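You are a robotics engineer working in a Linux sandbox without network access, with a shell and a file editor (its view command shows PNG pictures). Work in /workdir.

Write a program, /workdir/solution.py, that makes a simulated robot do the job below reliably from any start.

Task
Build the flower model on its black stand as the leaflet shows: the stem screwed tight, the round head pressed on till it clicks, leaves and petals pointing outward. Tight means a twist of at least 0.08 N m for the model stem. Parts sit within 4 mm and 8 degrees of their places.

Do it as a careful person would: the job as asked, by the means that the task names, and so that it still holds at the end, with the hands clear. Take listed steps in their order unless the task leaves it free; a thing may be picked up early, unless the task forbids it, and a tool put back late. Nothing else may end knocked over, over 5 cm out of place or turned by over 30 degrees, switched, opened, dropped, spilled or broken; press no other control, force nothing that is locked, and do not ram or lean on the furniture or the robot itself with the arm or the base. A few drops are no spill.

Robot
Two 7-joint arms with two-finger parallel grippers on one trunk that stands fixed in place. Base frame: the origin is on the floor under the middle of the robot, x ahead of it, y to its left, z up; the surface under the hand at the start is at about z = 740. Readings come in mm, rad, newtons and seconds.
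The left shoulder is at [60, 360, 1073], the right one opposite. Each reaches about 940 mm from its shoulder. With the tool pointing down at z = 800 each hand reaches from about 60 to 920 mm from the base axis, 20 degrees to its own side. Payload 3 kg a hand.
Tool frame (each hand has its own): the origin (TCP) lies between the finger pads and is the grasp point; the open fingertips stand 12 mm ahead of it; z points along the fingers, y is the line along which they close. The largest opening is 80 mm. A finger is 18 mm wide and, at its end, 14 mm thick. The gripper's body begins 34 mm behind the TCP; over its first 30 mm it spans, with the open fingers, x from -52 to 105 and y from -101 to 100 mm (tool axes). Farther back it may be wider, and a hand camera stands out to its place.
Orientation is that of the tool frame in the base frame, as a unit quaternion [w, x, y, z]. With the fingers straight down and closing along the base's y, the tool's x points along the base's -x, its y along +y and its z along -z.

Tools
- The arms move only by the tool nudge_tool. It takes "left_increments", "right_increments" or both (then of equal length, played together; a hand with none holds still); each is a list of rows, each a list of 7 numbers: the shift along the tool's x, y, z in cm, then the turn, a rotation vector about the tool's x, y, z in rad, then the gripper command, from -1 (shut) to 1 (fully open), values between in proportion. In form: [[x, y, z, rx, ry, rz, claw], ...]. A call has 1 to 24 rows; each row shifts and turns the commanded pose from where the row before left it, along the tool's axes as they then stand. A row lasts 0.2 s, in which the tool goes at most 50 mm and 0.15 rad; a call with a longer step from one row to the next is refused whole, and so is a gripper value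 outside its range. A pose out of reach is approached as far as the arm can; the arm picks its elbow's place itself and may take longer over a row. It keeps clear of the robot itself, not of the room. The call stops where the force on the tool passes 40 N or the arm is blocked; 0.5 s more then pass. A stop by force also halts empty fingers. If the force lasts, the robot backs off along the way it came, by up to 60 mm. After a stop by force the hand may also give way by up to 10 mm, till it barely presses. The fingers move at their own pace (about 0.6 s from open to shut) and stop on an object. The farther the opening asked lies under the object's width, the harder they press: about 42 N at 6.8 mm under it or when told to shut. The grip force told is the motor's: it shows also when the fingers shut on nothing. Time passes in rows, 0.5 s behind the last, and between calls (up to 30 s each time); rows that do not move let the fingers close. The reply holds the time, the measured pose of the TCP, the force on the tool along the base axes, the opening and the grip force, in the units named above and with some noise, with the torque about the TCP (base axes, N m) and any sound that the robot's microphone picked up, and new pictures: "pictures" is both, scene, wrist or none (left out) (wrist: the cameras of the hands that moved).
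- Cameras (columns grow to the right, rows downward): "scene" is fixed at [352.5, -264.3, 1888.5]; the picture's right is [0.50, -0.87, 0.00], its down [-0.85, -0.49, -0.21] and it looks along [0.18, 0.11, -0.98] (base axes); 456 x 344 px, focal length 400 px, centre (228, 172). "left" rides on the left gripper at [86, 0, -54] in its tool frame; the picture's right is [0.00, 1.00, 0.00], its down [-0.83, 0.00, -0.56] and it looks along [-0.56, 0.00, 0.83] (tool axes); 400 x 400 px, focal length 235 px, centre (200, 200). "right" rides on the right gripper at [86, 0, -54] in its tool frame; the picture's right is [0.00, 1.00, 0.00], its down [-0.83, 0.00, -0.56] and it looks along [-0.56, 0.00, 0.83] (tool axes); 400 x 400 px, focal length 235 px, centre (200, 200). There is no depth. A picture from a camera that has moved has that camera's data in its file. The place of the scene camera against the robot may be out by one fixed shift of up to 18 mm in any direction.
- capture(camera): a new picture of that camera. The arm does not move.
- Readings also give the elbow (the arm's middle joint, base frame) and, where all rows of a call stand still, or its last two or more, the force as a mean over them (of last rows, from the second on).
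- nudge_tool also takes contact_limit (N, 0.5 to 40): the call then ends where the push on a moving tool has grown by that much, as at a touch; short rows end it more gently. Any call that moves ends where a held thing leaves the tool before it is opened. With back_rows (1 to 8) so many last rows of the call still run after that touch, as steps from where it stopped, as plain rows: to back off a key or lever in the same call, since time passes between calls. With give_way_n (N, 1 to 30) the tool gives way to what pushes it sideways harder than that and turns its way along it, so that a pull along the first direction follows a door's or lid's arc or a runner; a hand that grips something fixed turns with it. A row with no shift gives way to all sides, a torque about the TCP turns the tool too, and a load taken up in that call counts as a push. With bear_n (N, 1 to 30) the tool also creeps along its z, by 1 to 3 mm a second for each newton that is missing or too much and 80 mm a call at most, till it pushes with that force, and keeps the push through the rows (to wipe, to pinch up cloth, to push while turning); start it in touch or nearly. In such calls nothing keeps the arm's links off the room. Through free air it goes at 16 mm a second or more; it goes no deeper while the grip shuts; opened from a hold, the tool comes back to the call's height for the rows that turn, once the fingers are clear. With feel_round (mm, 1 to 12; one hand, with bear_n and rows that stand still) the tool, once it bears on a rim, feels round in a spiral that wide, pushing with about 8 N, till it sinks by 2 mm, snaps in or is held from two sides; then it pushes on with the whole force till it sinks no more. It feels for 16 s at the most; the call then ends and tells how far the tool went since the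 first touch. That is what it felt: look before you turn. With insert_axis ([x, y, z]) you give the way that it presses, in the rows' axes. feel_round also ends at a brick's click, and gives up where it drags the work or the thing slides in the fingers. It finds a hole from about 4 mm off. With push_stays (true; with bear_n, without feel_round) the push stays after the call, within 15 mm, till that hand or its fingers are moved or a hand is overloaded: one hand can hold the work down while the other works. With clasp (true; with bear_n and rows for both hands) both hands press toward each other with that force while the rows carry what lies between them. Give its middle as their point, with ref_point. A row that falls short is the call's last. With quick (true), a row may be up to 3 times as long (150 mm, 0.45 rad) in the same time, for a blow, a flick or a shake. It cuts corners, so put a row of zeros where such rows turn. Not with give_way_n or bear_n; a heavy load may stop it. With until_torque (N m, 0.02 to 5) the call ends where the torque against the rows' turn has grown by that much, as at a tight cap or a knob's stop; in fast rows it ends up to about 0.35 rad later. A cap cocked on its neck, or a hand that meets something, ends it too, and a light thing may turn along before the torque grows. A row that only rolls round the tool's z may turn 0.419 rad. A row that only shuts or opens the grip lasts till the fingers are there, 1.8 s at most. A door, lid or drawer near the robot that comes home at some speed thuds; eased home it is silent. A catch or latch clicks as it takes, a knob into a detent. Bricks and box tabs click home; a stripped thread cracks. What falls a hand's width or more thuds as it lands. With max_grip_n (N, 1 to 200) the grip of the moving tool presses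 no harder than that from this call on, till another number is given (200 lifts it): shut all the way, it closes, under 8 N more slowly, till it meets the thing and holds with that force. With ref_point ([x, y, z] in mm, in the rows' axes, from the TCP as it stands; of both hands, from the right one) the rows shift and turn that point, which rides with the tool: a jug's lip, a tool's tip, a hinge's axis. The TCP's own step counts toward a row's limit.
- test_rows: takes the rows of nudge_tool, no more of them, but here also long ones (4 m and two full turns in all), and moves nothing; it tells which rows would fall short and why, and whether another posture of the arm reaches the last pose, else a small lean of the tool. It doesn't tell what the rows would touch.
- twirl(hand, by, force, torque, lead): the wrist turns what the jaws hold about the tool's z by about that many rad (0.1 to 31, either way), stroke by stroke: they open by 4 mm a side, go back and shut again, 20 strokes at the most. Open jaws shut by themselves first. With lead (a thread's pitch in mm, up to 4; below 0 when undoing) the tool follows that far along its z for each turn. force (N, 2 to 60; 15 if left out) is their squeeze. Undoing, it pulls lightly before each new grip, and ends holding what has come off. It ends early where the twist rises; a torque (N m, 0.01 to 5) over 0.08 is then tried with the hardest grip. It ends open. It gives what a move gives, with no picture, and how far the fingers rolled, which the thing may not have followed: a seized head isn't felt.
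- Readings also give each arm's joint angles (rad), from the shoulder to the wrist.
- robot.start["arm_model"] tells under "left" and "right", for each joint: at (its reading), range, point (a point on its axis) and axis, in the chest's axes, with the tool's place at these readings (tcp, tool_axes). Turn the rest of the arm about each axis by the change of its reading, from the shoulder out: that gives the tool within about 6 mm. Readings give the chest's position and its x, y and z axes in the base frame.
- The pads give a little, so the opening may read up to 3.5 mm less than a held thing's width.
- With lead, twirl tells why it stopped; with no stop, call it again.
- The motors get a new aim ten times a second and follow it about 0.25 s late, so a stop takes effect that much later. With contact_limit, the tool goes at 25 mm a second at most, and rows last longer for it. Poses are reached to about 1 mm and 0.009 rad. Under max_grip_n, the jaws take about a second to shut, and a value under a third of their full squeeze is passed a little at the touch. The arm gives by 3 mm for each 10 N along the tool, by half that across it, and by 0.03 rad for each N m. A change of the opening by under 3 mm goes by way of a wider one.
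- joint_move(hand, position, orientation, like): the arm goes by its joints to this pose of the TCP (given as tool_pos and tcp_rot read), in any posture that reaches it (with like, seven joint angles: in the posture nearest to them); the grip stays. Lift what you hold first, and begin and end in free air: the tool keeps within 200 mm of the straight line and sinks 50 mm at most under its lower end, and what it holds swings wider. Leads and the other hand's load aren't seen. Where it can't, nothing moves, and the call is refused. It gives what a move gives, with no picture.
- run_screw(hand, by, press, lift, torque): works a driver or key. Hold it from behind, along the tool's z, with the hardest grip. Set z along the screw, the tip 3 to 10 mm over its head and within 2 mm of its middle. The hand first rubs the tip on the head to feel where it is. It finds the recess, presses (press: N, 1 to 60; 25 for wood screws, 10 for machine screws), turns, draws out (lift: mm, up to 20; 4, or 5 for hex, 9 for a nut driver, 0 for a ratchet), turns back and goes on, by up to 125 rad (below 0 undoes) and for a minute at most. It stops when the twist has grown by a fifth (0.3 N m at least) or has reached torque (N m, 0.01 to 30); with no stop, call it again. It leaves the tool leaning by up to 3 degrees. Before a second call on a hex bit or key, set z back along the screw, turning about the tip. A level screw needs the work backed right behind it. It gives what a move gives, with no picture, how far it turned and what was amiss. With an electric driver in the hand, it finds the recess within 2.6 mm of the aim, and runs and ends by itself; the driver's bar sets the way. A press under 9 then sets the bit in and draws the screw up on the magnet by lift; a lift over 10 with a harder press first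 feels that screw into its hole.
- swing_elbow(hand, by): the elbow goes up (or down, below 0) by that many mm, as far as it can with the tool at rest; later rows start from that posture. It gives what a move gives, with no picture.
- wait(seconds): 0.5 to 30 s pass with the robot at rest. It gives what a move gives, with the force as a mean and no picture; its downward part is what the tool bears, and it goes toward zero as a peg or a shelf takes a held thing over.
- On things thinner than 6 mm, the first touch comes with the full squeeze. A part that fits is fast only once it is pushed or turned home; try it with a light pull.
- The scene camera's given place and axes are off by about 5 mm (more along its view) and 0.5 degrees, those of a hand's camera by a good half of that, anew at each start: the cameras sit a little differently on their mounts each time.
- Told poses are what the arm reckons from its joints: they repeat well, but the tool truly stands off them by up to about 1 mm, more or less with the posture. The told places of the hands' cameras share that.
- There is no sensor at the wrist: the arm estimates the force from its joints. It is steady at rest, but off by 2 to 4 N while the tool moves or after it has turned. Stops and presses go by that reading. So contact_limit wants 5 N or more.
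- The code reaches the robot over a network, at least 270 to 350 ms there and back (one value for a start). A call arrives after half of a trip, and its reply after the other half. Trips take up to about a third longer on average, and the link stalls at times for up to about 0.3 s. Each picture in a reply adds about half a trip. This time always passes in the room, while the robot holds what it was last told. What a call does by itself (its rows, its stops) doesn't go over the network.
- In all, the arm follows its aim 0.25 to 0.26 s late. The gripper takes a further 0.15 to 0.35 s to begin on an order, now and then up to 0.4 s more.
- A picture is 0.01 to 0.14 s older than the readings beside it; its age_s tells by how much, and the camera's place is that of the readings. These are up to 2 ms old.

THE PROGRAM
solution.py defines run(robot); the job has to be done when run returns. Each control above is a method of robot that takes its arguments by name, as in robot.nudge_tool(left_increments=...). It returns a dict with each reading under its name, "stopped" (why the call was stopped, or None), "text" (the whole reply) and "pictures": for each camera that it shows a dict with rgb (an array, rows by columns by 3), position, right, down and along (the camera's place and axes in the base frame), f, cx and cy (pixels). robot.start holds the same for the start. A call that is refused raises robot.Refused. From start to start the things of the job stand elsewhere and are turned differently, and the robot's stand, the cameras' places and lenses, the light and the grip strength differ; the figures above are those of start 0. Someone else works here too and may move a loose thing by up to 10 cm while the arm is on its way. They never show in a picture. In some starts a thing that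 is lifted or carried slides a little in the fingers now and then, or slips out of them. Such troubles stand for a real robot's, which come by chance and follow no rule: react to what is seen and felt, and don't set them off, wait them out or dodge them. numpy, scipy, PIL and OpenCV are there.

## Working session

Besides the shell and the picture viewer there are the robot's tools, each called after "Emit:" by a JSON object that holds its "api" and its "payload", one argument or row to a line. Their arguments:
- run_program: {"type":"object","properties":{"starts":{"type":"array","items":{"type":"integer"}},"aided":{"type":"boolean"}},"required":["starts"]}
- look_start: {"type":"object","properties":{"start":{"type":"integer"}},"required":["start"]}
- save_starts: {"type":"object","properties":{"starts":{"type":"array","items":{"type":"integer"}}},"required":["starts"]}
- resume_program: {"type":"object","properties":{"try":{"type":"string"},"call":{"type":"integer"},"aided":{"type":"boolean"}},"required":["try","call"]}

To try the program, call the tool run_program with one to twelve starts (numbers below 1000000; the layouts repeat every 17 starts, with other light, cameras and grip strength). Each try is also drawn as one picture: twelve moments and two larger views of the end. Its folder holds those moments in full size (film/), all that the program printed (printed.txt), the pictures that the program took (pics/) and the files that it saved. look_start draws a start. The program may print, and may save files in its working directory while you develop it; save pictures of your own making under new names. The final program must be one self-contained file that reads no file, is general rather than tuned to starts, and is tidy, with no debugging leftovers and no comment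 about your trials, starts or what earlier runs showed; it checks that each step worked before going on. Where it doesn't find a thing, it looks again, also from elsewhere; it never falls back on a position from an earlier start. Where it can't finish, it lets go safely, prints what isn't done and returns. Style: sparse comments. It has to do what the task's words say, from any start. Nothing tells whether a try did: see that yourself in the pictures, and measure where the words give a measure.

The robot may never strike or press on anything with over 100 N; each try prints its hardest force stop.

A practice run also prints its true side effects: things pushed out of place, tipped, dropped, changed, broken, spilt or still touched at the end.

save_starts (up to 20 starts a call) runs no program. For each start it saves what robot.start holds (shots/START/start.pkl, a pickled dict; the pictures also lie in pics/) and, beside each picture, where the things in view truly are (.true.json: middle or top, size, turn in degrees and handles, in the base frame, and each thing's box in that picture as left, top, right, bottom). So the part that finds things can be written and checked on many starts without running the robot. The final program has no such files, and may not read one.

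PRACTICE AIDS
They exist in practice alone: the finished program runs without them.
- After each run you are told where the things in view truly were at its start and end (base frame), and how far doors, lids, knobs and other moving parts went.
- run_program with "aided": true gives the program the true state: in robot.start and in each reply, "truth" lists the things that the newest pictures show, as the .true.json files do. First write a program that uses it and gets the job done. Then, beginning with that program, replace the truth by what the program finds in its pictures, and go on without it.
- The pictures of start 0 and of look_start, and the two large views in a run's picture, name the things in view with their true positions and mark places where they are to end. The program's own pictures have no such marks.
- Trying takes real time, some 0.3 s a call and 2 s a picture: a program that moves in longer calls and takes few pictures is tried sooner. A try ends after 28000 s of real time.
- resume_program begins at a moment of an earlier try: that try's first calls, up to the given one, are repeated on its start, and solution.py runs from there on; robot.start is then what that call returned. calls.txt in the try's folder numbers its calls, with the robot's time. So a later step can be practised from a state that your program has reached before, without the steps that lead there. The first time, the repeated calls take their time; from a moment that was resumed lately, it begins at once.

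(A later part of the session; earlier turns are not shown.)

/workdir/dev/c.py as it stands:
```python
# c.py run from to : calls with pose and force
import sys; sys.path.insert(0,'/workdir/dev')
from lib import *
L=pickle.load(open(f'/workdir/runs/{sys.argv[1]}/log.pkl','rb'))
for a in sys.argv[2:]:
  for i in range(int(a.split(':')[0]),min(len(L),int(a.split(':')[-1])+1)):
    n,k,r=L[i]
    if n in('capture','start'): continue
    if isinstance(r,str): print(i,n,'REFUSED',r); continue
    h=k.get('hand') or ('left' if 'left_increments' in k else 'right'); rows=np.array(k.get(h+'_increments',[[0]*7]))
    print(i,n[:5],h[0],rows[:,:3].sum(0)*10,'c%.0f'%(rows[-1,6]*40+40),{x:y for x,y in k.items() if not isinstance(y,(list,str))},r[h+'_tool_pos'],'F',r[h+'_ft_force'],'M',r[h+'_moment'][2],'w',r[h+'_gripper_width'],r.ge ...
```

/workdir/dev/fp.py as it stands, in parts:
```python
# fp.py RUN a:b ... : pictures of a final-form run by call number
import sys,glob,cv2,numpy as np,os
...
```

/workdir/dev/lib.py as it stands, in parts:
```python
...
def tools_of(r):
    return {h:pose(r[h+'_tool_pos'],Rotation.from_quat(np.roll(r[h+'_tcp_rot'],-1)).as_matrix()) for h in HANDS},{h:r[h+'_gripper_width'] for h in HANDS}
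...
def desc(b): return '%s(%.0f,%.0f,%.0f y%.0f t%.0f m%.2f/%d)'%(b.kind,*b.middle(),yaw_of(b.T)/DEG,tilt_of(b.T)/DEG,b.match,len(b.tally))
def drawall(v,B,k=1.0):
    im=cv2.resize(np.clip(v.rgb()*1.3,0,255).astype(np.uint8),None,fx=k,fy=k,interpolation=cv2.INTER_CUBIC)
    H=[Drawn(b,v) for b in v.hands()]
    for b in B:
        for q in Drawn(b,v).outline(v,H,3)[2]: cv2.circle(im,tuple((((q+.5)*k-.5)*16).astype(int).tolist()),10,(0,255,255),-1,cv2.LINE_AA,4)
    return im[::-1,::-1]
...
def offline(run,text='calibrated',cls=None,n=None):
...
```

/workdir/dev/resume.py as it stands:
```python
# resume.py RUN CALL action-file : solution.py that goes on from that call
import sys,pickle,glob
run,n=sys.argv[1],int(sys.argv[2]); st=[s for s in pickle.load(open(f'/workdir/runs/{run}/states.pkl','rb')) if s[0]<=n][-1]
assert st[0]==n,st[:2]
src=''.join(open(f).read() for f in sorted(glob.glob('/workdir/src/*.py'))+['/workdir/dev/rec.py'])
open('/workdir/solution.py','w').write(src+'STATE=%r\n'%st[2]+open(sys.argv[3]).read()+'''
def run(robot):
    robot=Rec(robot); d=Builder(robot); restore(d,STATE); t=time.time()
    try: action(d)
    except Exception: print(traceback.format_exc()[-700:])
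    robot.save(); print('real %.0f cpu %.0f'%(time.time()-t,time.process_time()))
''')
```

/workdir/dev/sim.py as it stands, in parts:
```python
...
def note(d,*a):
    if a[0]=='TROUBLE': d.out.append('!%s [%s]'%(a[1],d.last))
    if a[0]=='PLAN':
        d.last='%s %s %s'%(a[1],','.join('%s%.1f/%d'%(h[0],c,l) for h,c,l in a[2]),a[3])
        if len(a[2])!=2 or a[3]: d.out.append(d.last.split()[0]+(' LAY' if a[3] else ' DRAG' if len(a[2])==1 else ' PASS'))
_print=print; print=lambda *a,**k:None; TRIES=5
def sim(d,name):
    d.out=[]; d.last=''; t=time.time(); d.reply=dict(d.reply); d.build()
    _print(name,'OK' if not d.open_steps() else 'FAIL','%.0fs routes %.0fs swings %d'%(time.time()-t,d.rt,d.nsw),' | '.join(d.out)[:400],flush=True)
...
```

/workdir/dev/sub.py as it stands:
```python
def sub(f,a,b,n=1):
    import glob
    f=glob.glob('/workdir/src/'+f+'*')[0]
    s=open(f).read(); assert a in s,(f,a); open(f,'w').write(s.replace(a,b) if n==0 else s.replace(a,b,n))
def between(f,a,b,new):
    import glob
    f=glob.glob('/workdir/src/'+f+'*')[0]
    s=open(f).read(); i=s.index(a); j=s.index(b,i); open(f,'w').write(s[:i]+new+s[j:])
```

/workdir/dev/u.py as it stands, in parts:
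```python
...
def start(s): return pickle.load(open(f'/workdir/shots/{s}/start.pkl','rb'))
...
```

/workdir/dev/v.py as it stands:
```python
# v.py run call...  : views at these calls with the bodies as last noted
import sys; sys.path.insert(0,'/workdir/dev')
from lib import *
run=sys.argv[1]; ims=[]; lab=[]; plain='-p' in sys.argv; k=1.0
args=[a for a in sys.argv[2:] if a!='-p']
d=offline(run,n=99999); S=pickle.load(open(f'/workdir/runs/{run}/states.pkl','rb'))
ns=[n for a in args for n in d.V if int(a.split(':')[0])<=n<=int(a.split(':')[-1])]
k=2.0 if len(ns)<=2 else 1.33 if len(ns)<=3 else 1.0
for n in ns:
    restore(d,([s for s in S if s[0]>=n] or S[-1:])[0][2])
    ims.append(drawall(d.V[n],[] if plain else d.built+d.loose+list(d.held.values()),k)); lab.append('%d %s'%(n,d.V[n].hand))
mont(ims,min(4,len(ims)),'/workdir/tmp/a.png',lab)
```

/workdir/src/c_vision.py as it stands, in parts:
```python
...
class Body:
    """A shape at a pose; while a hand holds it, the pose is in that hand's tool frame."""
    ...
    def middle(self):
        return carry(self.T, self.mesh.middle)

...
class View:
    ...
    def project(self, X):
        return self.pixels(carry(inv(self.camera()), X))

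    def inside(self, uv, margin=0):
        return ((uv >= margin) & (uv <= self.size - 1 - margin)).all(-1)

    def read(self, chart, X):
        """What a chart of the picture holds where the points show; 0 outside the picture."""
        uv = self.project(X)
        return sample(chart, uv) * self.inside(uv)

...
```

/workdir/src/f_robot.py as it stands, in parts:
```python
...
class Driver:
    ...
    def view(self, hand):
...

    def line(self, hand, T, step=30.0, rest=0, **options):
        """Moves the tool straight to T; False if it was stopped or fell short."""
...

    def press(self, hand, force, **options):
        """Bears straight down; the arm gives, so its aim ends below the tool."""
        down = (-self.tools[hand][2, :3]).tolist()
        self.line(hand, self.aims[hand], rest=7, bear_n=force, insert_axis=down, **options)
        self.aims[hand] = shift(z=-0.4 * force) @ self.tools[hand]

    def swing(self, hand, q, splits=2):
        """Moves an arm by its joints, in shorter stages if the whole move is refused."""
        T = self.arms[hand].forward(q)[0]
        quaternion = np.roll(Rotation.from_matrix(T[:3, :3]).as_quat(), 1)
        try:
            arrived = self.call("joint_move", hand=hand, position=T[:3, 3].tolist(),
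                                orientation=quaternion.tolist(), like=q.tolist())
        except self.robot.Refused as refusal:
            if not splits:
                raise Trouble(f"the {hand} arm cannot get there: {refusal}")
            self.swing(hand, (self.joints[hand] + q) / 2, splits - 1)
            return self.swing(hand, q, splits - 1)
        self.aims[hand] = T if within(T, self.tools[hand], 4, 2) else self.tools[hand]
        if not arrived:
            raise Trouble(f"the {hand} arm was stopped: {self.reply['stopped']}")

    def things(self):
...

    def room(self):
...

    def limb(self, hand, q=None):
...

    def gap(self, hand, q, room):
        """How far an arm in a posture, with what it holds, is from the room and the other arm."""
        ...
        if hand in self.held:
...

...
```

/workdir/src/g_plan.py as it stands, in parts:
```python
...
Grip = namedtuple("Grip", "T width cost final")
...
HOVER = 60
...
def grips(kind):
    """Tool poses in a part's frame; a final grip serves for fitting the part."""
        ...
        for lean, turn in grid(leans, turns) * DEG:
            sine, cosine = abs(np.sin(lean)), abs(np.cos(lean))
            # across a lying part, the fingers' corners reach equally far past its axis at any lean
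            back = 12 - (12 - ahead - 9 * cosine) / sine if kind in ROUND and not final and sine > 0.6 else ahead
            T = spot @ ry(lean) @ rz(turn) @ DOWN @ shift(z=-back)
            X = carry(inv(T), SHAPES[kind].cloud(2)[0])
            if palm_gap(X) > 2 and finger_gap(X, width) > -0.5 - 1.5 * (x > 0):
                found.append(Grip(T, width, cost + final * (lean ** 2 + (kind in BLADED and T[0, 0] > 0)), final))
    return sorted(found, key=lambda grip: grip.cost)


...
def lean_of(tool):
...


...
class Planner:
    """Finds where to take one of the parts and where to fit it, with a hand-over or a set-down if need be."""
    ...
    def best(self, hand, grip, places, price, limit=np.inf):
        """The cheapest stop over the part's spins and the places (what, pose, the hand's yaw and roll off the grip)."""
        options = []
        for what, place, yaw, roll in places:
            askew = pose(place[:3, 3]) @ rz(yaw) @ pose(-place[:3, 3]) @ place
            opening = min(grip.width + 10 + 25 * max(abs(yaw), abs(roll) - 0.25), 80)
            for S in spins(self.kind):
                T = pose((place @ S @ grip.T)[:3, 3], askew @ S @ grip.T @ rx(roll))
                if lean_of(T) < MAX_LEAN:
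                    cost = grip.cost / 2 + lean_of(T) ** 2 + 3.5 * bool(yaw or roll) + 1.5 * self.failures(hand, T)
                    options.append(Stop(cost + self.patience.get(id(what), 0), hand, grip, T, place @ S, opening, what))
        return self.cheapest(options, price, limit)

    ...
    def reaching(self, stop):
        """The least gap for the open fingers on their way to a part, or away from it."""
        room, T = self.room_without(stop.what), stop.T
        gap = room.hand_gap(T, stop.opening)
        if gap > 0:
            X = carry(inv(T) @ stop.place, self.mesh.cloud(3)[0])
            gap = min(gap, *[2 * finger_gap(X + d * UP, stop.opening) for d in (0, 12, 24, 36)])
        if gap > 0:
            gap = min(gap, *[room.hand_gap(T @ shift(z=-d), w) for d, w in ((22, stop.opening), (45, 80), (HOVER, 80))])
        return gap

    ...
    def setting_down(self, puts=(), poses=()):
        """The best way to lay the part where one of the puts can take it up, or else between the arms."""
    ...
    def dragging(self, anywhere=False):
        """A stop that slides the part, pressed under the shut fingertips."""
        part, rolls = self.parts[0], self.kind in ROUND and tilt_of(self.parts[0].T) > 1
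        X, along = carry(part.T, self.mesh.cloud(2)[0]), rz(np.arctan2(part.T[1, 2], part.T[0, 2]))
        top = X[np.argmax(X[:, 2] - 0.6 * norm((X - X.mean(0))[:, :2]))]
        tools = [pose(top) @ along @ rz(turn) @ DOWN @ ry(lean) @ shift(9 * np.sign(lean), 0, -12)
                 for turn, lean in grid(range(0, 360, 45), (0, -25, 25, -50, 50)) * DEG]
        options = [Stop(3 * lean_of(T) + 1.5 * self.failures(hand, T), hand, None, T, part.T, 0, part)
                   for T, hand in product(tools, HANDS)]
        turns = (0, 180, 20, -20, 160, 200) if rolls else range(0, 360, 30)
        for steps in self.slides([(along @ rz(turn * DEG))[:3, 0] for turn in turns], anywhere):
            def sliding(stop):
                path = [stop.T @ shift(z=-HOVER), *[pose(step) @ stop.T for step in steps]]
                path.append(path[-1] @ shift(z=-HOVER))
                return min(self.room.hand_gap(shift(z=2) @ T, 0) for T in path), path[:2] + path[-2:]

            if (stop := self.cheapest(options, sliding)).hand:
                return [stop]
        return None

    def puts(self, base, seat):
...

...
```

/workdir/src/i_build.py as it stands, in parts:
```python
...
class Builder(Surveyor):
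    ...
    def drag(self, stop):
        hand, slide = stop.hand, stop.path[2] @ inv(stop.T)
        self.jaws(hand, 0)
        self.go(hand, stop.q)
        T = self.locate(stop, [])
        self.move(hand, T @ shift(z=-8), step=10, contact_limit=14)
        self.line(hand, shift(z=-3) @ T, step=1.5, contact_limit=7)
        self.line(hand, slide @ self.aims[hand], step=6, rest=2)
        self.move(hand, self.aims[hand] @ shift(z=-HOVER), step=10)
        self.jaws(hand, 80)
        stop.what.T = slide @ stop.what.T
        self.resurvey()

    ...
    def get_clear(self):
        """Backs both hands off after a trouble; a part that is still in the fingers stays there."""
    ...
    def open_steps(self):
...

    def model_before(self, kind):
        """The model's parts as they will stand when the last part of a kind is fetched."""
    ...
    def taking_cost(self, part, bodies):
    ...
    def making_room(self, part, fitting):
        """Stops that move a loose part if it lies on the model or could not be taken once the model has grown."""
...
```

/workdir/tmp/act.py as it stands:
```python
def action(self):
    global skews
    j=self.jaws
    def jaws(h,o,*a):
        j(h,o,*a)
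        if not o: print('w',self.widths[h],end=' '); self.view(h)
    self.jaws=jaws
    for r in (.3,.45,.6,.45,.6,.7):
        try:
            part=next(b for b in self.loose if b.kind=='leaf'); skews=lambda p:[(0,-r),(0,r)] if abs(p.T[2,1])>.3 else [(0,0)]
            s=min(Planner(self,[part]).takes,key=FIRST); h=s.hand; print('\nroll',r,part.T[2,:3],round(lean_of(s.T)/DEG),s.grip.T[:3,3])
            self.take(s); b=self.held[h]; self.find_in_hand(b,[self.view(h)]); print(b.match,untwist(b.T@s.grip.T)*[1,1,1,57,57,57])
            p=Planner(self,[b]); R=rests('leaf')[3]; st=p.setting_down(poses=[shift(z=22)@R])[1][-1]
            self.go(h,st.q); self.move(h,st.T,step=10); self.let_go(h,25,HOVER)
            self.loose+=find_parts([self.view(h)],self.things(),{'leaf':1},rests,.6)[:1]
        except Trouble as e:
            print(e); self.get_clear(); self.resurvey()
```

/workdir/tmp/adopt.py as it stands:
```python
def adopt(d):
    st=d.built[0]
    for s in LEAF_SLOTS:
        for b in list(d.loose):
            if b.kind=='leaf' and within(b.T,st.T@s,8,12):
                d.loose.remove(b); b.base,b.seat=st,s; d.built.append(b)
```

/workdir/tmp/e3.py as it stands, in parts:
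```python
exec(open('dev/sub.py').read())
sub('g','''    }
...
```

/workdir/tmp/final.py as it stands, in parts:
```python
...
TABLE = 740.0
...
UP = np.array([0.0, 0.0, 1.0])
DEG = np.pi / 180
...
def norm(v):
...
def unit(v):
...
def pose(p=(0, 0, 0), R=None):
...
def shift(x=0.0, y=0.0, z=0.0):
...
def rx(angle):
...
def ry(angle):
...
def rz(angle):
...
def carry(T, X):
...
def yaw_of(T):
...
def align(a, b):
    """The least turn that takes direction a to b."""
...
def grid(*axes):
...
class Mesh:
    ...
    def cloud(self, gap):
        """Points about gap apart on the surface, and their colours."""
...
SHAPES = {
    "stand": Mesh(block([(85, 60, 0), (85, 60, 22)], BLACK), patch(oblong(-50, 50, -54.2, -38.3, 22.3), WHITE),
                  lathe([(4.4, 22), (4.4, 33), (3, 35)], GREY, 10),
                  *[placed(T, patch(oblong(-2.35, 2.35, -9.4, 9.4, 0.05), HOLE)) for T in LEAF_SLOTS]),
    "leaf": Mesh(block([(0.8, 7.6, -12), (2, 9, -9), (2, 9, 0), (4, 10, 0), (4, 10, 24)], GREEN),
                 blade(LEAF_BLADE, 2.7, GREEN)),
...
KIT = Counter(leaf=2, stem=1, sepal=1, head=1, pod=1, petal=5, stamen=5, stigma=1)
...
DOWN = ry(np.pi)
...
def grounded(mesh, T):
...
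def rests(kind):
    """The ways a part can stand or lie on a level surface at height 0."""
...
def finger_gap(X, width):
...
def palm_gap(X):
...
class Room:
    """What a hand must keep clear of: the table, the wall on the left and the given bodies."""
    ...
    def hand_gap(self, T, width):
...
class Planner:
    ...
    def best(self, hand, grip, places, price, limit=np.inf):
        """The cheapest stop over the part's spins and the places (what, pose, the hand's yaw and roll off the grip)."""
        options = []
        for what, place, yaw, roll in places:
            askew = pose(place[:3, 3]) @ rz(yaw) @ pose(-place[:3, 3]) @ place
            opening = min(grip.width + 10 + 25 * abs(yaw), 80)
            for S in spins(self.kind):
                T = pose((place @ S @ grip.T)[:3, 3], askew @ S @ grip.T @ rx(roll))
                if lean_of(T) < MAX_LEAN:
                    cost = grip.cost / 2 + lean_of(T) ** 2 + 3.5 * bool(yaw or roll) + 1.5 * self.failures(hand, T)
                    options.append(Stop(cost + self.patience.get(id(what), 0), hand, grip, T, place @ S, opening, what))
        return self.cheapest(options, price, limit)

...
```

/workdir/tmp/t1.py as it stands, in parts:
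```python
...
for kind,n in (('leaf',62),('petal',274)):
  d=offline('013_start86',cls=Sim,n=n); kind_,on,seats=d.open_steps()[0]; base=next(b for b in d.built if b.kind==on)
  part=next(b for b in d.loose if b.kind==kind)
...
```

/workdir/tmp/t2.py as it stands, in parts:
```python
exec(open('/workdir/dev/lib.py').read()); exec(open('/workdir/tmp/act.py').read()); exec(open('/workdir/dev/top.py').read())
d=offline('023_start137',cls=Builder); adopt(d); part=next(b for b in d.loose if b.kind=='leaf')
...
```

```bash
cd /workdir && head -8 runs/027_start137/notes.txt | cut -c1-200; python dev/c.py 027_start137 1:9 | cut -c1-220; cat > tmp/t4.py <<'EOF'
exec(open('/workdir/dev/lib.py').read())
d=offline('027_start137',cls=Builder,n=6)
for i in range(3,10):
    r=d.L[i][2]
    if 'left_tool_pos' not in r: continue
    T,w=[x['left'] for x in tools_of(r)]
    print(i,w,[(b.kind,round(finger_gap(X,w),1),round(palm_gap(X),1)) for b in d.things() for X in [carry(inv(T)@b.T,b.mesh.cloud(2)[0])] if min(finger_gap(X,w),palm_gap(X))<8],round(Room([],600).hand_gap(T,w),1))
EOF
python tmp/t4.py
```

```text
3 378s look 0.86 1.00 144 164 [-2.58  0.7   0.51 -0.45  0.11 -0.07]
5 381s look 0.55 0.92 135 167 [-0.44 -0.    0.37  0.2   0.07  0.12]
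6 STOP stopped in row 3 (left hand): the force on the tool changed by as much as was asked; the commanded pose now lies on the row's line, as far along as the tool got
7 STOP stopped in row 2 (left hand): the force on the tool changed by as much as was asked; the commanded pose now lies on the row's line, as far along as the tool got
30 425s seated leaf 5.83 5.97 0.86 1.64 4.95
50 455s resurvey [('stigma', 486.0, -327.0, 746.0, 85, 0.92), ('sepal', 769.0, -291.0, 763.0, 25, 0.72), ('petal', 380.0, -215.0, 743.0, 37, 0.9)]
1 joint l [0 0 0] c40 {} [723.7, 233.9, 895.3] F [-3.7, -1.4, 2.4] M 0.15 w 79.6  
2 joint l [0 0 0] c40 {} [723.8, 233.5, 825.1] F [-2.9, -0.5, 3.6] M 0.14 w 79.6  
4 nudge l [-2.65  0.41 40.51] c31 {'contact_limit': 14} [740.0, 228.8, 787.8] F [-1.4, -0.6, -0.9] M 0.08 w 31.0  
6 nudge l [-0.45  0.02 20.37] c31 {'contact_limit': 14} [746.7, 228.0, 781.3] F [-0.6, 0.4, 1.3] M -0.02 w 31.0  stopped in row 3 (left hand): the force on the tool changed by as much as was asked; the c
7 nudge l [-0.08 -3.6  11.5 ] c31 {'contact_limit': 14} [747.2, 227.5, 781.3] F [-0.8, 0.6, 2.9] M -0.12 w 31.0  stopped in row 2 (left hand): the force on the tool changed by as much as was asked; the c
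8 wait r [0 0 0] c40 {'seconds': 1} [339.8, -400.6, 1070.0] F [-1.4, -0.2, -2.2] M -0.53 w 79.7  
9 nudge l [0. 0. 0.] c31 {'max_grip_n': 200} [747.2, 227.8, 781.3] F [1.0, 0.4, 3.7] M -0.04 w 30.8  
4 31.0 [('rack', np.float64(7.4), np.float64(20.8))] 24.7
6 31.0 [('rack', np.float64(4.5), np.float64(14.6)), ('leaf', np.float64(5.4), inf)] 18.2
7 31.0 [('rack', np.float64(4.9), np.float64(14.8)), ('leaf', np.float64(4.9), inf)] 18.3
8 30.8 [('rack', np.float64(5.1), np.float64(14.1)), ('leaf', np.float64(4.8), inf)] 18.2
9 30.8 [('rack', np.float64(5.1), np.float64(14.1)), ('leaf', np.float64(4.8), inf)] 18.2
```

```bash
cd /workdir && cat > tmp/t4.py <<'EOF'
exec(open('/workdir/dev/lib.py').read())
d=offline('027_start137',cls=Builder,n=6); rack=[b for b in d.fixtures if b.kind=='rack']
print(desc(rack[0]))
V=[v for i,v in d.V.items() if i>0 and v.hand=='left' and v.inside(v.project(rack[0].middle()),60)]
cv2.imwrite('tmp/a.png',np.hstack([drawall(v,rack+[b for b in d.loose if b.kind=='leaf'],1.25) for v in [d.V[3],d.V[5],V[-1]]])[...,::-1])
for s in range(17):
  for f in glob.glob(f'/workdir/shots/{s}/pics/*.true.json'):
    t=json.load(open(f)); t=t if isinstance(t,list) else t['things']
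    for x in t:
        if 'rack' in x['name'] or 'petal board' in x['name']: print(s,x['name'],x['centre'],x['size'],x['yaw'])
EOF
python tmp/t4.py | sort -u | head -20
```

```text
rack(639,211,748 y0 t0 m0.00/0)
```

View /workdir/tmp/a.png

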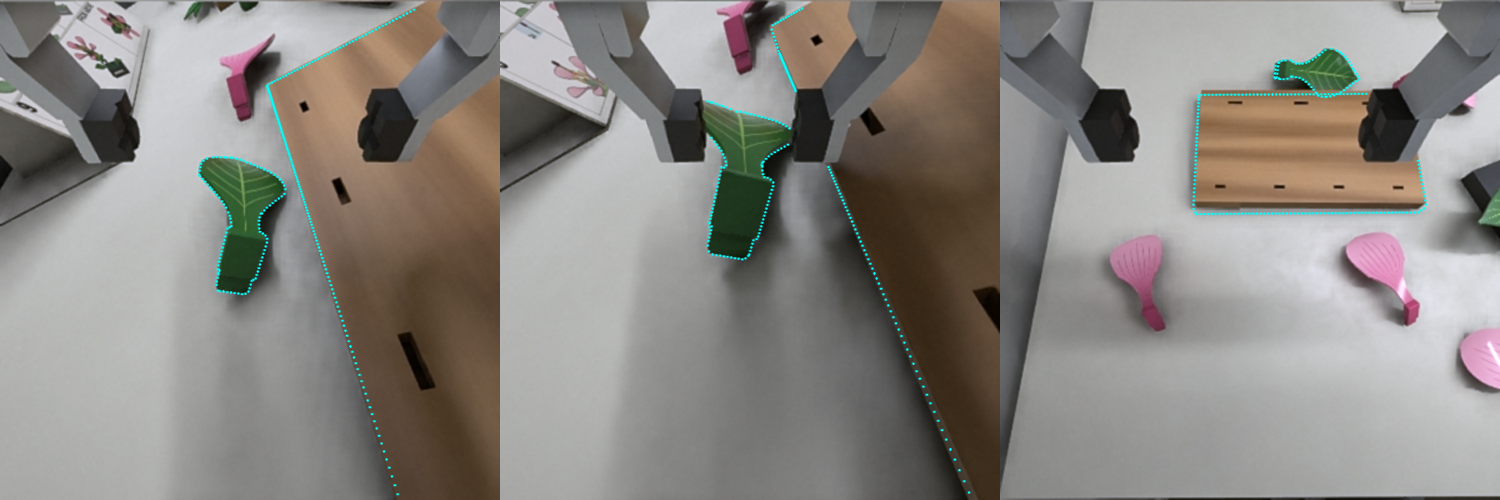

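```bash
cd /workdir && python - <<'EOF'
exec(open('dev/sub.py').read())
sub('g','''            gap = min(gap, *[room.hand_gap(T @ shift(z=-d), w) for d, w in ((22, stop.opening), (45, 80), (HOVER, 80))])
''','''            gap = min(gap, *[room.hand_gap(T @ shift(z=-d), stop.opening) for d in (7, 14, 22)],
                      *[room.hand_gap(T @ shift(z=-d), 80) for d in (45, HOVER)])
''')
s=open('tmp/act.py').read()
s=s.replace("    j=self.jaws\n","    x=next(b for b in self.loose if b.kind=='leaf'); self.loose.remove(x); self.fixtures.append(x); KIT['leaf']=1; self.loose.append(self.built.pop())\n    j=self.jaws\n").replace('(.3,.45,.6,.45,.6,.7)','(0,.4,.55,.4,.55,.4,.7)')
s=s.replace("        except Trouble as e:","        except ValueError: print('no take',r)\n        except Trouble as e:").replace("rests,.6)[:1]\n","rests,.6)[:1]; note(self,'again')\n")
open('tmp/act.py','w').write(s)
EOF
python dev/resume.py 026_start137 20 tmp/act.py
```

```text
(no output)
```

Emit:
{"api": "resume_program", "payload": {
  "try": "026_start137",
  "call": 168
}}

```text
start 137: the program ran to its end; ended at 397 s after 14 calls; force stops 0; side effects: flower leaf1 is still touched; picture: runs/028_start137/film.png
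truly, at the start (base frame, mm): model stand middle [577.0, -83.0, 757.0], turned -68.0 degrees; model leaf middle [803.0, 341.0, 743.0], turned -110.0 degrees; model leaf middle [750.0, 215.0, 771.0], turned 0.0 degrees; sepal ring middle [764.0, -289.0, 765.0], turned 28.0 degrees; seed pod middle [708.0, -180.0, 760.0], turned 118.0 degrees; model petal middle [476.0, 395.0, 744.0], turned 19.0 degrees; model petal middle [623.0, 245.0, 780.0], turned 0.0 degrees; model petal middle [733.0, 27.0, 744.0], turned -103.0 degrees; model petal middle [477.0, 130.0, 744.0], turned 26.0 degrees; model petal middle [825.0, -12.0, 744.0], turned 101.0 degrees; model stamen middle [587.0, -277.0, 787.0], turned -83.0 degrees; model stamen middle [592.0, -320.0, 787.0], turned -83.0 degrees; model stamen middle [598.0, -364.0, 787.0], turned -83.0 degrees; model stamen middle [604.0, -408.0, 787.0], turned -83.0 degrees; model stamen middle [609.0, -451.0, 787.0], turned -83.0 degrees; model stigma middle [486.0, -327.0, 748.0], turned 38.0 degrees
truly, at the end (base frame, mm): model stand middle [577.0, -83.0, 757.0], turned -68.0 degrees; model leaf middle [765.0, 188.0, 745.0], turned -76.0 degrees; model leaf middle [543.0, 3.0, 828.0], turned 112.0 degrees; sepal ring middle [764.0, -289.0, 765.0], turned 28.0 degrees; seed pod middle [708.0, -180.0, 760.0], turned 118.0 degrees; model petal middle [476.0, 395.0, 744.0], turned 19.0 degrees; model petal middle [380.0, -214.0, 744.0], turned -60.0 degrees; model petal middle [733.0, 27.0, 744.0], turned -103.0 degrees; model petal middle [477.0, 130.0, 744.0], turned 26.0 degrees; model petal middle [379.0, 8.0, 744.0], turned 60.0 degrees; model stamen middle [587.0, -277.0, 787.0], turned -83.0 degrees; model stamen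 middle [592.0, -320.0, 787.0], turned -83.0 degrees; model stamen middle [598.0, -364.0, 787.0], turned -83.0 degrees; model stamen middle [604.0, -408.0, 787.0], turned -83.0 degrees; model stamen middle [609.0, -451.0, 787.0], turned -83.0 degrees; model stigma middle [486.0, -327.0, 748.0], turned 38.0 degrees

roll 0 [-0.07  0.    1.  ] 4 [-0.   0.  22.5]
w 19.6 w 19.3 0.9274193548387096 [-0.69 -0.14  0.35  0.16 -0.98 -0.02]
Traceback (most recent call last):
  File "solution.py", line 2179, in run
    try: action(d)
         ~~~~~~^^^
  File "solution.py", line 2170, in action
    p=Planner(self,[b]); R=rests('leaf')[3]; st=p.setting_down(poses=[shift(z=22)@R])[1][-1]
                                                ~~~~~~~~~~~~~~~~~~~~~~~~~~~~~~~~~~~~~~~~^^^^
TypeError: 'NoneType' object is not subscriptable

real 30 cpu 1
```

```bash
cd /workdir && python - <<'EOF'
s=open('tmp/act.py').read()
s=s.replace("R=rests('leaf')[3]; st=p.setting_down(poses=[shift(z=22)@R])[1][-1]","R=grounded(b.mesh,align(unit([-.42,.47,.77]),UP)@pose(-b.mesh.middle)); st=p.setting_down(poses=[shift(z=8)@R])[1][-1]")
open('tmp/act.py','w').write(s)
EOF
cat > tmp/t3.py <<'EOF'
exec(open('/workdir/dev/sim.py').read().split("if __name")[0]); exec(open('/workdir/tmp/act.py').read()); print=_print
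d=offline('026_start137',cls=Sim,text='cleared')
find_parts=lambda *a:[Body('leaf',shift(450,270,TABLE)@rests('leaf')[3])]
action(d)
EOF
export OMP_NUM_THREADS=1 OPENBLAS_NUM_THREADS=1; python tmp/t3.py; python dev/resume.py 026_start137 20 tmp/act.py
```

```text
roll 0 [-0.07  0.    1.  ] 4 [-0.   0.  22.5]
w 0 w 0 1 [0. 0. 0. 0. 0. 0.]

roll 0.4 [-0.38  0.66  0.65] 25 [-0.61  0.   22.45]
w 0 w 0 1 [0. 0. 0. 0. 0. 0.]

roll 0.55 [-0.38  0.66  0.65] 12 [-2.25  0.   21.68]
w 0 w 0 1 [ 0.  0.  0.  0. -0.  0.]

roll 0.4 [-0.38  0.66  0.65] 25 [-0.61  0.   22.45]
w 0 w 0 1 [0. 0. 0. 0. 0. 0.]

roll 0.55 [-0.38  0.66  0.65] 12 [-2.25  0.   21.68]
w 0 w 0 1 [ 0.  0.  0.  0. -0.  0.]

roll 0.4 [-0.38  0.66  0.65] 25 [-0.61  0.   22.45]
w 0 w 0 1 [0. 0. 0. 0. 0. 0.]

roll 0.7 [-0.38  0.66  0.65] 7 [-2.25  0.   21.68]
w 0 w 0 1 [ 0.  0.  0.  0. -0.  0.]
```

Emit:
{"api": "resume_program", "payload": {
  "try": "026_start137",
  "call": 168
}}

```text
start 137: the program ran to its end; ended at 824 s after 268 calls; force stops 0; side effects: none; picture: runs/029_start137/film.png
truly, at the start (base frame, mm): model stand middle [577.0, -83.0, 757.0], turned -68.0 degrees; model leaf middle [803.0, 341.0, 743.0], turned -110.0 degrees; model leaf middle [750.0, 215.0, 771.0], turned 0.0 degrees; sepal ring middle [764.0, -289.0, 765.0], turned 28.0 degrees; seed pod middle [708.0, -180.0, 760.0], turned 118.0 degrees; model petal middle [476.0, 395.0, 744.0], turned 19.0 degrees; model petal middle [623.0, 245.0, 780.0], turned 0.0 degrees; model petal middle [733.0, 27.0, 744.0], turned -103.0 degrees; model petal middle [477.0, 130.0, 744.0], turned 26.0 degrees; model petal middle [825.0, -12.0, 744.0], turned 101.0 degrees; model stamen middle [587.0, -277.0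, 787.0], turned -83.0 degrees; model stamen middle [592.0, -320.0, 787.0], turned -83.0 degrees; model stamen middle [598.0, -364.0, 787.0], turned -83.0 degrees; model stamen middle [604.0, -408.0, 787.0], turned -83.0 degrees; model stamen middle [609.0, -451.0, 787.0], turned -83.0 degrees; model stigma middle [486.0, -327.0, 748.0], turned 38.0 degrees
truly, at the end (base frame, mm): model stand middle [577.0, -83.0, 757.0], turned -68.0 degrees; model leaf middle [765.0, 188.0, 745.0], turned -76.0 degrees; model leaf middle [370.0, 244.0, 745.0], turned 87.0 degrees; sepal ring middle [764.0, -289.0, 765.0], turned 28.0 degrees; seed pod middle [708.0, -180.0, 760.0], turned 118.0 degrees; model petal middle [476.0, 395.0, 744.0], turned 19.0 degrees; model petal middle [380.0, -214.0, 744.0], turned -60.0 degrees; model petal middle [733.0, 27.0, 744.0], turned -103.0 degrees; model petal middle [477.0, 130.0, 744.0], turned 26.0 degrees; model petal middle [379.0, 8.0, 744.0], turned 60.0 degrees; model stamen middle [587.0, -277.0, 787.0], turned -83.0 degrees; model stamen middle [592.0, -320.0, 787.0], turned -83.0 degrees; model stamen middle [598.0, -364.0, 787.0], turned -83.0 degrees; model stamen middle [604.0, -408.0, 787.0], turned -83.0 degrees; model stamen middle [609.0, -451.0, 787.0], turned -83.0 degrees; model stigma middle [486.0, -327.0, 748.0], turned 38.0 degrees

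roll 0 [-0.07  0.    1.  ] 4 [-0.   0.  22.5]
w 19.6 w 19.3 0.9504132231404959 [-0.65 -0.16  0.13 -0.11 -0.96  0.27]

roll 0.4 [-0.37  0.66  0.66] 20 [-1.2   0.   22.29]
w 26.5 the right hand did not arrive: stopped in row 2 (right hand): the held thing left the tool; the commanded pose is now the measured one

roll 0.55 [-0.38  0.65  0.66] 18 [-2.68  0.   21.25]
w 23.2 w 22.3 the right hand does not hold the leaf as it should

roll 0.4 [-0.38  0.65  0.65] 25 [-0.61  0.   22.45]
w 25.7 w 19.3 0.9558823529411765 [-1.28 -0.05  4.31 -1.52  1.35  1.35]

roll 0.55 [-0.38  0.65  0.65] 19 [-2.68  0.   21.25]
w 23.0 w 22.1 the right hand does not hold the leaf as it should

roll 0.4 [-0.38  0.66  0.65] 25 [-0.61  0.   22.45]
w 25.4 w 19.4 0.9492753623188406 [-0.6   0.07  5.86 -1.95  2.78  1.26]

roll 0.7 [-0.38  0.65  0.66] 15 [-2.68  0.   21.25]
w 22.9 w 21.8 the right hand does not hold the leaf as it should
real 474 cpu 23
```

```bash
cd /workdir && python - <<'EOF'
exec(open('dev/sub.py').read())
sub('g','opening = min(grip.width + 10 + 25 * max(abs(yaw), abs(roll) - 0.25), 80)','opening = min(grip.width + 10 + 25 * abs(yaw), 80)')
between('f','    def press(self','    def swing(','''    def press(self, hand, force, slide=np.eye(4), **options):
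        """Bears straight down, also along a slide; the arm gives, so its aim ends below the tool."""
        down = (-self.tools[hand][2, :3]).tolist()
        self.line(hand, slide @ self.aims[hand], step=2.5, rest=7, bear_n=force, insert_axis=down, **options)
        self.aims[hand] = shift(z=-0.4 * force) @ self.tools[hand]

''')
sub('i','''        self.line(hand, slide @ self.aims[hand], step=6, rest=2)
''','''        stages = int(norm(slide[:3, 3]) / 42) + 1
        for _ in range(stages):
            self.press(hand, 6, pose(slide[:3, 3] / stages))
            note(self, "dragged", self.tools[hand][:3, 3] - T[:3, 3], self.reply[hand + "_ft_force"])
''')
EOF
tail -2 runs/029_start137/notes.txt | cut -c1-200; tail -1 runs/029_start137/calls.txt
cat > tmp/act.py <<'EOF'
def action(self):
    KIT['leaf']=1
    def again():
        self.loose=[b for b in self.loose if b.kind!='leaf']; self.line(h,shift(z=90)@self.tools[h])
        self.loose+=find_parts([self.view(h)],self.things(),{'leaf':1},rests,.6)[:1]; note(self,'again')
    self.resurvey=again
    for a in (0,-90,0,90,180,180):
        try:
            part=next(b for b in self.loose if b.kind=='leaf'); was=part.middle(); y=yaw_of(part.T); p=Planner(self,[part]); u=rz(a*DEG)[:3,0]
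            p.slides=lambda *x:[np.linspace(0,60*u,7)]
            s,=p.dragging(); h=s.hand; T0=part.T; self.drag(s); b=self.loose[-1]
            print(a,'in part',u@T0[:3,:3],'moved',b.middle()-was,round((yaw_of(b.T)-y)/DEG),b.T[2,:3])
        except Trouble as e:
            print(e); self.get_clear(); again()
EOF
sed -i "s/offline('026_start137',cls=Sim,text='cleared')/offline('029_start137',cls=Sim,n=268)/" tmp/t3.py; export OMP_NUM_THREADS=1 OPENBLAS_NUM_THREADS=1; python tmp/t3.py | tail -2; python dev/resume.py 029_start137 268 tmp/act.py
```

```text
221 748s look 0.56 0.74 127 156 [-0.1   0.07  0.34 -0.18 -0.49 -0.08]
268 824s resurvey [('petal', 380.0, -215.0, 743.0, 38, 0.87), ('leaf', 369.0, 245.0, 744.0, 49, 0.86), ('sepal', 770.0, -291.0, 762.0, 25, 0.71)]
436 824.1 s capture
180 in part [-0.91 -0.15 -0.38] moved [0. 0. 0.] 0 [-0.38  0.66  0.65]
180 in part [-0.91 -0.15 -0.38] moved [0. 0. 0.] 0 [-0.38  0.66  0.65]
```

Emit:
{"api": "resume_program", "payload": {
  "try": "029_start137",
  "call": 436
}}

```text
start 137: the program ran to its end; ended at 995 s after 73 calls; force stops 0; side effects: none; picture: runs/030_start137/film.png
truly, at the start (base frame, mm): model stand middle [577.0, -83.0, 757.0], turned -68.0 degrees; model leaf middle [803.0, 341.0, 743.0], turned -110.0 degrees; model leaf middle [750.0, 215.0, 771.0], turned 0.0 degrees; sepal ring middle [764.0, -289.0, 765.0], turned 28.0 degrees; seed pod middle [708.0, -180.0, 760.0], turned 118.0 degrees; model petal middle [476.0, 395.0, 744.0], turned 19.0 degrees; model petal middle [623.0, 245.0, 780.0], turned 0.0 degrees; model petal middle [733.0, 27.0, 744.0], turned -103.0 degrees; model petal middle [477.0, 130.0, 744.0], turned 26.0 degrees; model petal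 middle [825.0, -12.0, 744.0], turned 101.0 degrees; model stamen middle [587.0, -277.0, 787.0], turned -83.0 degrees; model stamen middle [592.0, -320.0, 787.0], turned -83.0 degrees; model stamen middle [598.0, -364.0, 787.0], turned -83.0 degrees; model stamen middle [604.0, -408.0, 787.0], turned -83.0 degrees; model stamen middle [609.0, -451.0, 787.0], turned -83.0 degrees; model stigma middle [486.0, -327.0, 748.0], turned 38.0 degrees
truly, at the end (base frame, mm): model stand middle [577.0, -83.0, 757.0], turned -68.0 degrees; model leaf middle [784.0, 191.0, 745.0], turned -65.0 degrees; model leaf middle [466.0, 238.0, 745.0], turned 97.0 degrees; sepal ring middle [764.0, -289.0, 765.0], turned 28.0 degrees; seed pod middle [708.0, -180.0, 760.0], turned 118.0 degrees; model petal middle [476.0, 395.0, 744.0], turned 19.0 degrees; model petal middle [380.0, -214.0, 744.0], turned -60.0 degrees; model petal middle [739.0, 26.0, 744.0], turned -109.0 degrees; model petal middle [476.0, 129.0, 744.0], turned 34.0 degrees; model petal middle [379.0, 8.0, 744.0], turned 60.0 degrees; model stamen middle [587.0, -277.0, 787.0], turned -83.0 degrees; model stamen middle [592.0, -320.0, 787.0], turned -83.0 degrees; model stamen middle [598.0, -364.0, 787.0], turned -83.0 degrees; model stamen middle [604.0, -408.0, 787.0], turned -83.0 degrees; model stamen middle [609.0, -451.0, 787.0], turned -83.0 degrees; model stigma middle [486.0, -327.0, 748.0], turned 38.0 degrees
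the leaf is not where it was
-90 in part [-0.77  0.13 -0.62] moved [34.01 -8.72 -2.95] -36 [-0.37 -0.66  0.65]
0 in part [ 0.04 -0.71 -0.7 ] moved [-5.31 -9.88 -2.17] 41 [-0.37  0.57  0.73]
90 in part [ 0.73 -0.32  0.61] moved [-0.32 15.16  4.56] 1 [-0.36  0.67  0.65]
the right hand did not arrive: out of reach
180 in part [0.06 0.69 0.72] moved [-53.78   6.28  -2.66] 4 [-0.37 -0.66  0.65]
real 212 cpu 5
```

```bash
cd /workdir && grep -v look runs/030_start137/notes.txt | cut -c1-110 | head -30
```

```text
12 848s again
17 STOP stopped in row 7 (right hand): the force on the tool changed by as much as was asked; the commanded po
18 864s dragged [ -0.09 -30.57 -15.83] [0.0, 1.2, 1.0]
19 868s dragged [ -0.39 -60.57 -35.93] [-1.4, 0.2, 6.1]
23 874s again
29 STOP stopped in row 6 (left hand): the force on the tool changed by as much as was asked; the commanded pos
30 894s dragged [ 29.85  -0.36 -17.67] [1.2, 0.9, 2.2]
31 898s dragged [ 58.95  -1.16 -17.57] [-1.1, 1.1, 6.1]
35 904s again
40 STOP stopped in row 6 (left hand): the force on the tool changed by as much as was asked; the commanded pos
41 919s dragged [ 0.68 30.69  0.45] [-0.5, -0.8, 5.7]
42 924s dragged [  2.48  60.49 -25.15] [-0.9, 0.9, 5.1]
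46 930s again
53 STOP stopped in row 6 (right hand): the force on the tool changed by as much as was asked; the commanded po
54 953s dragged [-30.68   0.4  -23.82] [-0.4, -1.9, 5.5]
55 958s dragged [-57.98   0.1  -36.52] [6.9, -1.6, 5.8]
62 968s again
67 STOP stopped in row 8 (right hand): the force on the tool changed by as much as was asked; the commanded po
68 984s dragged [-29.07   0.48   2.88] [2.1, 0.2, 5.9]
69 989s dragged [-59.47   1.28   2.18] [-0.1, -1.6, 6.2]
73 994s again
```

```bash
cd /workdir && grep look runs/029_start137/notes.txt | cut -d' ' -f1 | tr '\n' ' '; python dev/v.py 029_start137 79:88 221:229 && cp tmp/a.png tmp/b.png && python dev/v.py 030_start137 1:12 && python -c "
import cv2,numpy as np
b=cv2.imread('tmp/b.png'); a=cv2.imread('tmp/a.png'); f=[cv2.imread(x) for x in sorted(__import__('glob').glob('runs/030_start137/film/*.png'))]
print(sorted(__import__('glob').glob('runs/030_start137/film/*.png'))[4:9],a.shape,b.shape)
a=np.pad(a,((0,0),(0,b.shape[1]-a.shape[1]),(0,0))); cv2.imwrite('tmp/a.png',cv2.resize(np.vstack([b,a]),None,fx=.8,fy=.8,interpolation=cv2.INTER_AREA))"
```

```text
3 5 26 28 75 77 129 131 148 150 200 202 219 221 ['runs/030_start137/film/04_546s.png', 'runs/030_start137/film/05_608s.png', 'runs/030_start137/film/06_641s.png', 'runs/030_start137/film/07_714s.png', 'runs/030_start137/film/08_793s.png'] (800, 1600, 3) (800, 1600, 3)
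```

View /workdir/tmp/a.png

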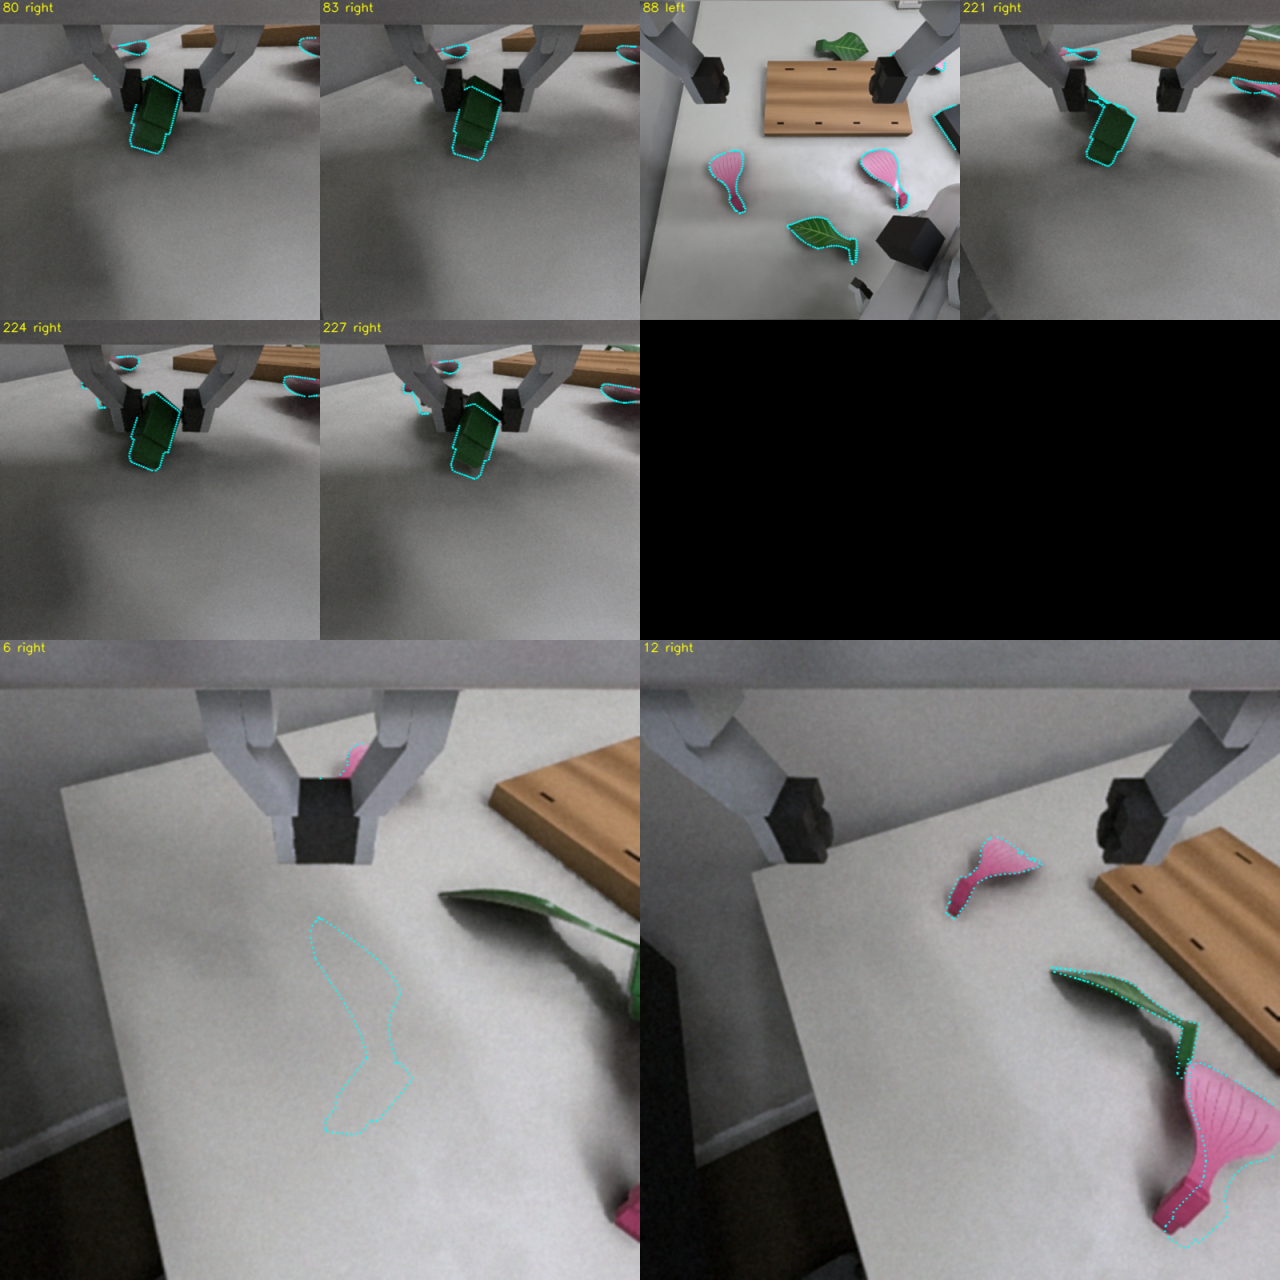

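```bash
cd /workdir && cp old/src6/f_robot.py old/src6/i_build.py src/ && python - <<'EOF'
exec(open('dev/sub.py').read())
sub('g','''    return sorted(found, key=lambda grip: grip.cost)
''','''    if kind == "leaf":  # rolled to one side, it can be carried by the corners of its foot
        for lean, turn, side in grid((-45, -25, -5), flips, (-1, 1)):
            T = shift(z=20) @ ry(lean * DEG) @ rz(turn * DEG) @ DOWN @ shift(z=-3.5) @ rx(0.6 * side)
            found.append(Grip(T @ shift(y=4.4 * side), 22.2, 20, False))
    return sorted(found, key=lambda grip: grip.cost)
''')
sub('g','range(0, 360, 30)\n','range(0, 360, 15)\n')
EOF
cat > tmp/t5.py <<'EOF'
exec(open('/workdir/dev/synth.py').read().split("if __name__=='__main__':\n    for seed")[0]); exec(open('/workdir/tmp/adopt.py').read())
X=SHAPES['leaf'].cloud(1)[0]
for g in grips('leaf'):
    if g.width==22.2:
        Y=carry(inv(g.T),X); Y=Y[(abs(Y[:,0])<9)&(Y[:,2]<12)]; _print(Y[:,1].min().round(1),Y[:,1].max().round(1),end=' | ')
d=offline('023_start137',cls=Sim); adopt(d); sim(d,'137')
EOF
export OMP_NUM_THREADS=1 OPENBLAS_NUM_THREADS=1; python tmp/t5.py
```

```text
-13.6 13.5 | -13.8 13.8 | -13.8 13.8 | -13.5 13.6 | -15.9 13.4 | -13.6 15.7 | -15.7 13.6 | -13.4 15.9 | -15.9 13.0 | -13.1 15.8 | -15.8 13.1 | -13.0 15.9 | 137 FAIL 26s routes 2s swings 18 pod LAY | petal LAY | leaf LAY | !the left arm finds no clear way [leaf l10.3/14,l10.3/13 LAY] | leaf LAY | !'right' [leaf l5.0/31,l0.7/20 ] | !'right' [leaf l0.0/20,l3.7/20 ]
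```

```bash
cd /workdir && cat > tmp/t5.py <<'EOF'
exec(open('/workdir/dev/synth.py').read().split("if __name__=='__main__':\n    for seed")[0]); exec(open('/workdir/tmp/adopt.py').read())
d=offline('023_start137',cls=Sim); adopt(d); d.robot.start['pictures']=offline('013_start86').L[0][2]['pictures']
part=next(b for b in d.loose if b.kind=='leaf'); p=Planner(d,[part]); f=lambda s:s and [(x.hand[0],round(float(x.cost),1),round(lean_of(x.T)/DEG),x.grip.width,x.T[:3,3].round().tolist()) for x in s]
_print(f(p.takes)); seat=d.open_steps()[0][2][0]; puts=p.puts(d.built[0],seat); _print(len(puts),p.setting_down(puts)[0],f(p.setting_down(puts)[1]))
for b in d.loose:
    r=d.making_room(b,lambda p:None)
    if r: _print('room',desc(b),[d.taking_cost(b,d.things()+m) for m in ([],d.model_before(b.kind))])
go=d.go
def g(h,q):
    try: go(h,q)
    except Trouble:
        r=d.room(); _print('nogo',d.held.keys(),d.gap(h,q,r),d.gap(h,d.joints[h],r),d.limb(h,q)[0][:3,3],d.tools[h][:3,3]); raise
d.go=g; sim(d,'137')
EOF
export OMP_NUM_THREADS=1 OPENBLAS_NUM_THREADS=1; python tmp/t5.py
```

```text
[('l', 14.6, 21, 22.2, [754.0, 232.0, 768.0]), ('l', 18.8, 21, 22.2, [754.0, 232.0, 768.0])]
42 inf None
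nogo dict_keys(['left']) -102.6856340365919 35 [ 351.51 -195.79  869.24] [ 340.   319.8 1340. ]
137 OK 168s routes 14s swings 115 pod LAY | petal LAY | leaf LAY | !the left arm finds no clear way [leaf l10.3/14,l10.3/13 LAY] | leaf LAY | stem LAY | petal LAY
```

```bash
cd /workdir && sed -i "s/d.tools\[h\]\[:3,3\]); raise/d.tools[h][:3,3],q,d.tools[OTHER[h]][:3,3],arm_gap(d.limb(h,q),d.limb(OTHER[h])),d.limb(h,q)[1][[2,3,9,10,11]]); raise SystemExit/" tmp/t5.py; export OMP_NUM_THREADS=1 OPENBLAS_NUM_THREADS=1; python tmp/t5.py | tail -6
```

```text
42 inf None
nogo dict_keys(['left']) -102.6856340365919 35 [ 351.51 -195.79  869.24] [ 340.   319.8 1340. ] [ 1.11  0.45 -0.03  2.09 -0.14  0.38 -0.19] [371.81 220.81 826.16] -87.6856340365919 [[ 117.45  243.15 1343.46]
 [ 204.01  196.61 1322.74]
 [ 202.67  -74.98 1098.04]
 [ 219.93 -106.81 1045.27]
 [ 289.77  -80.36 1052.15]]
```

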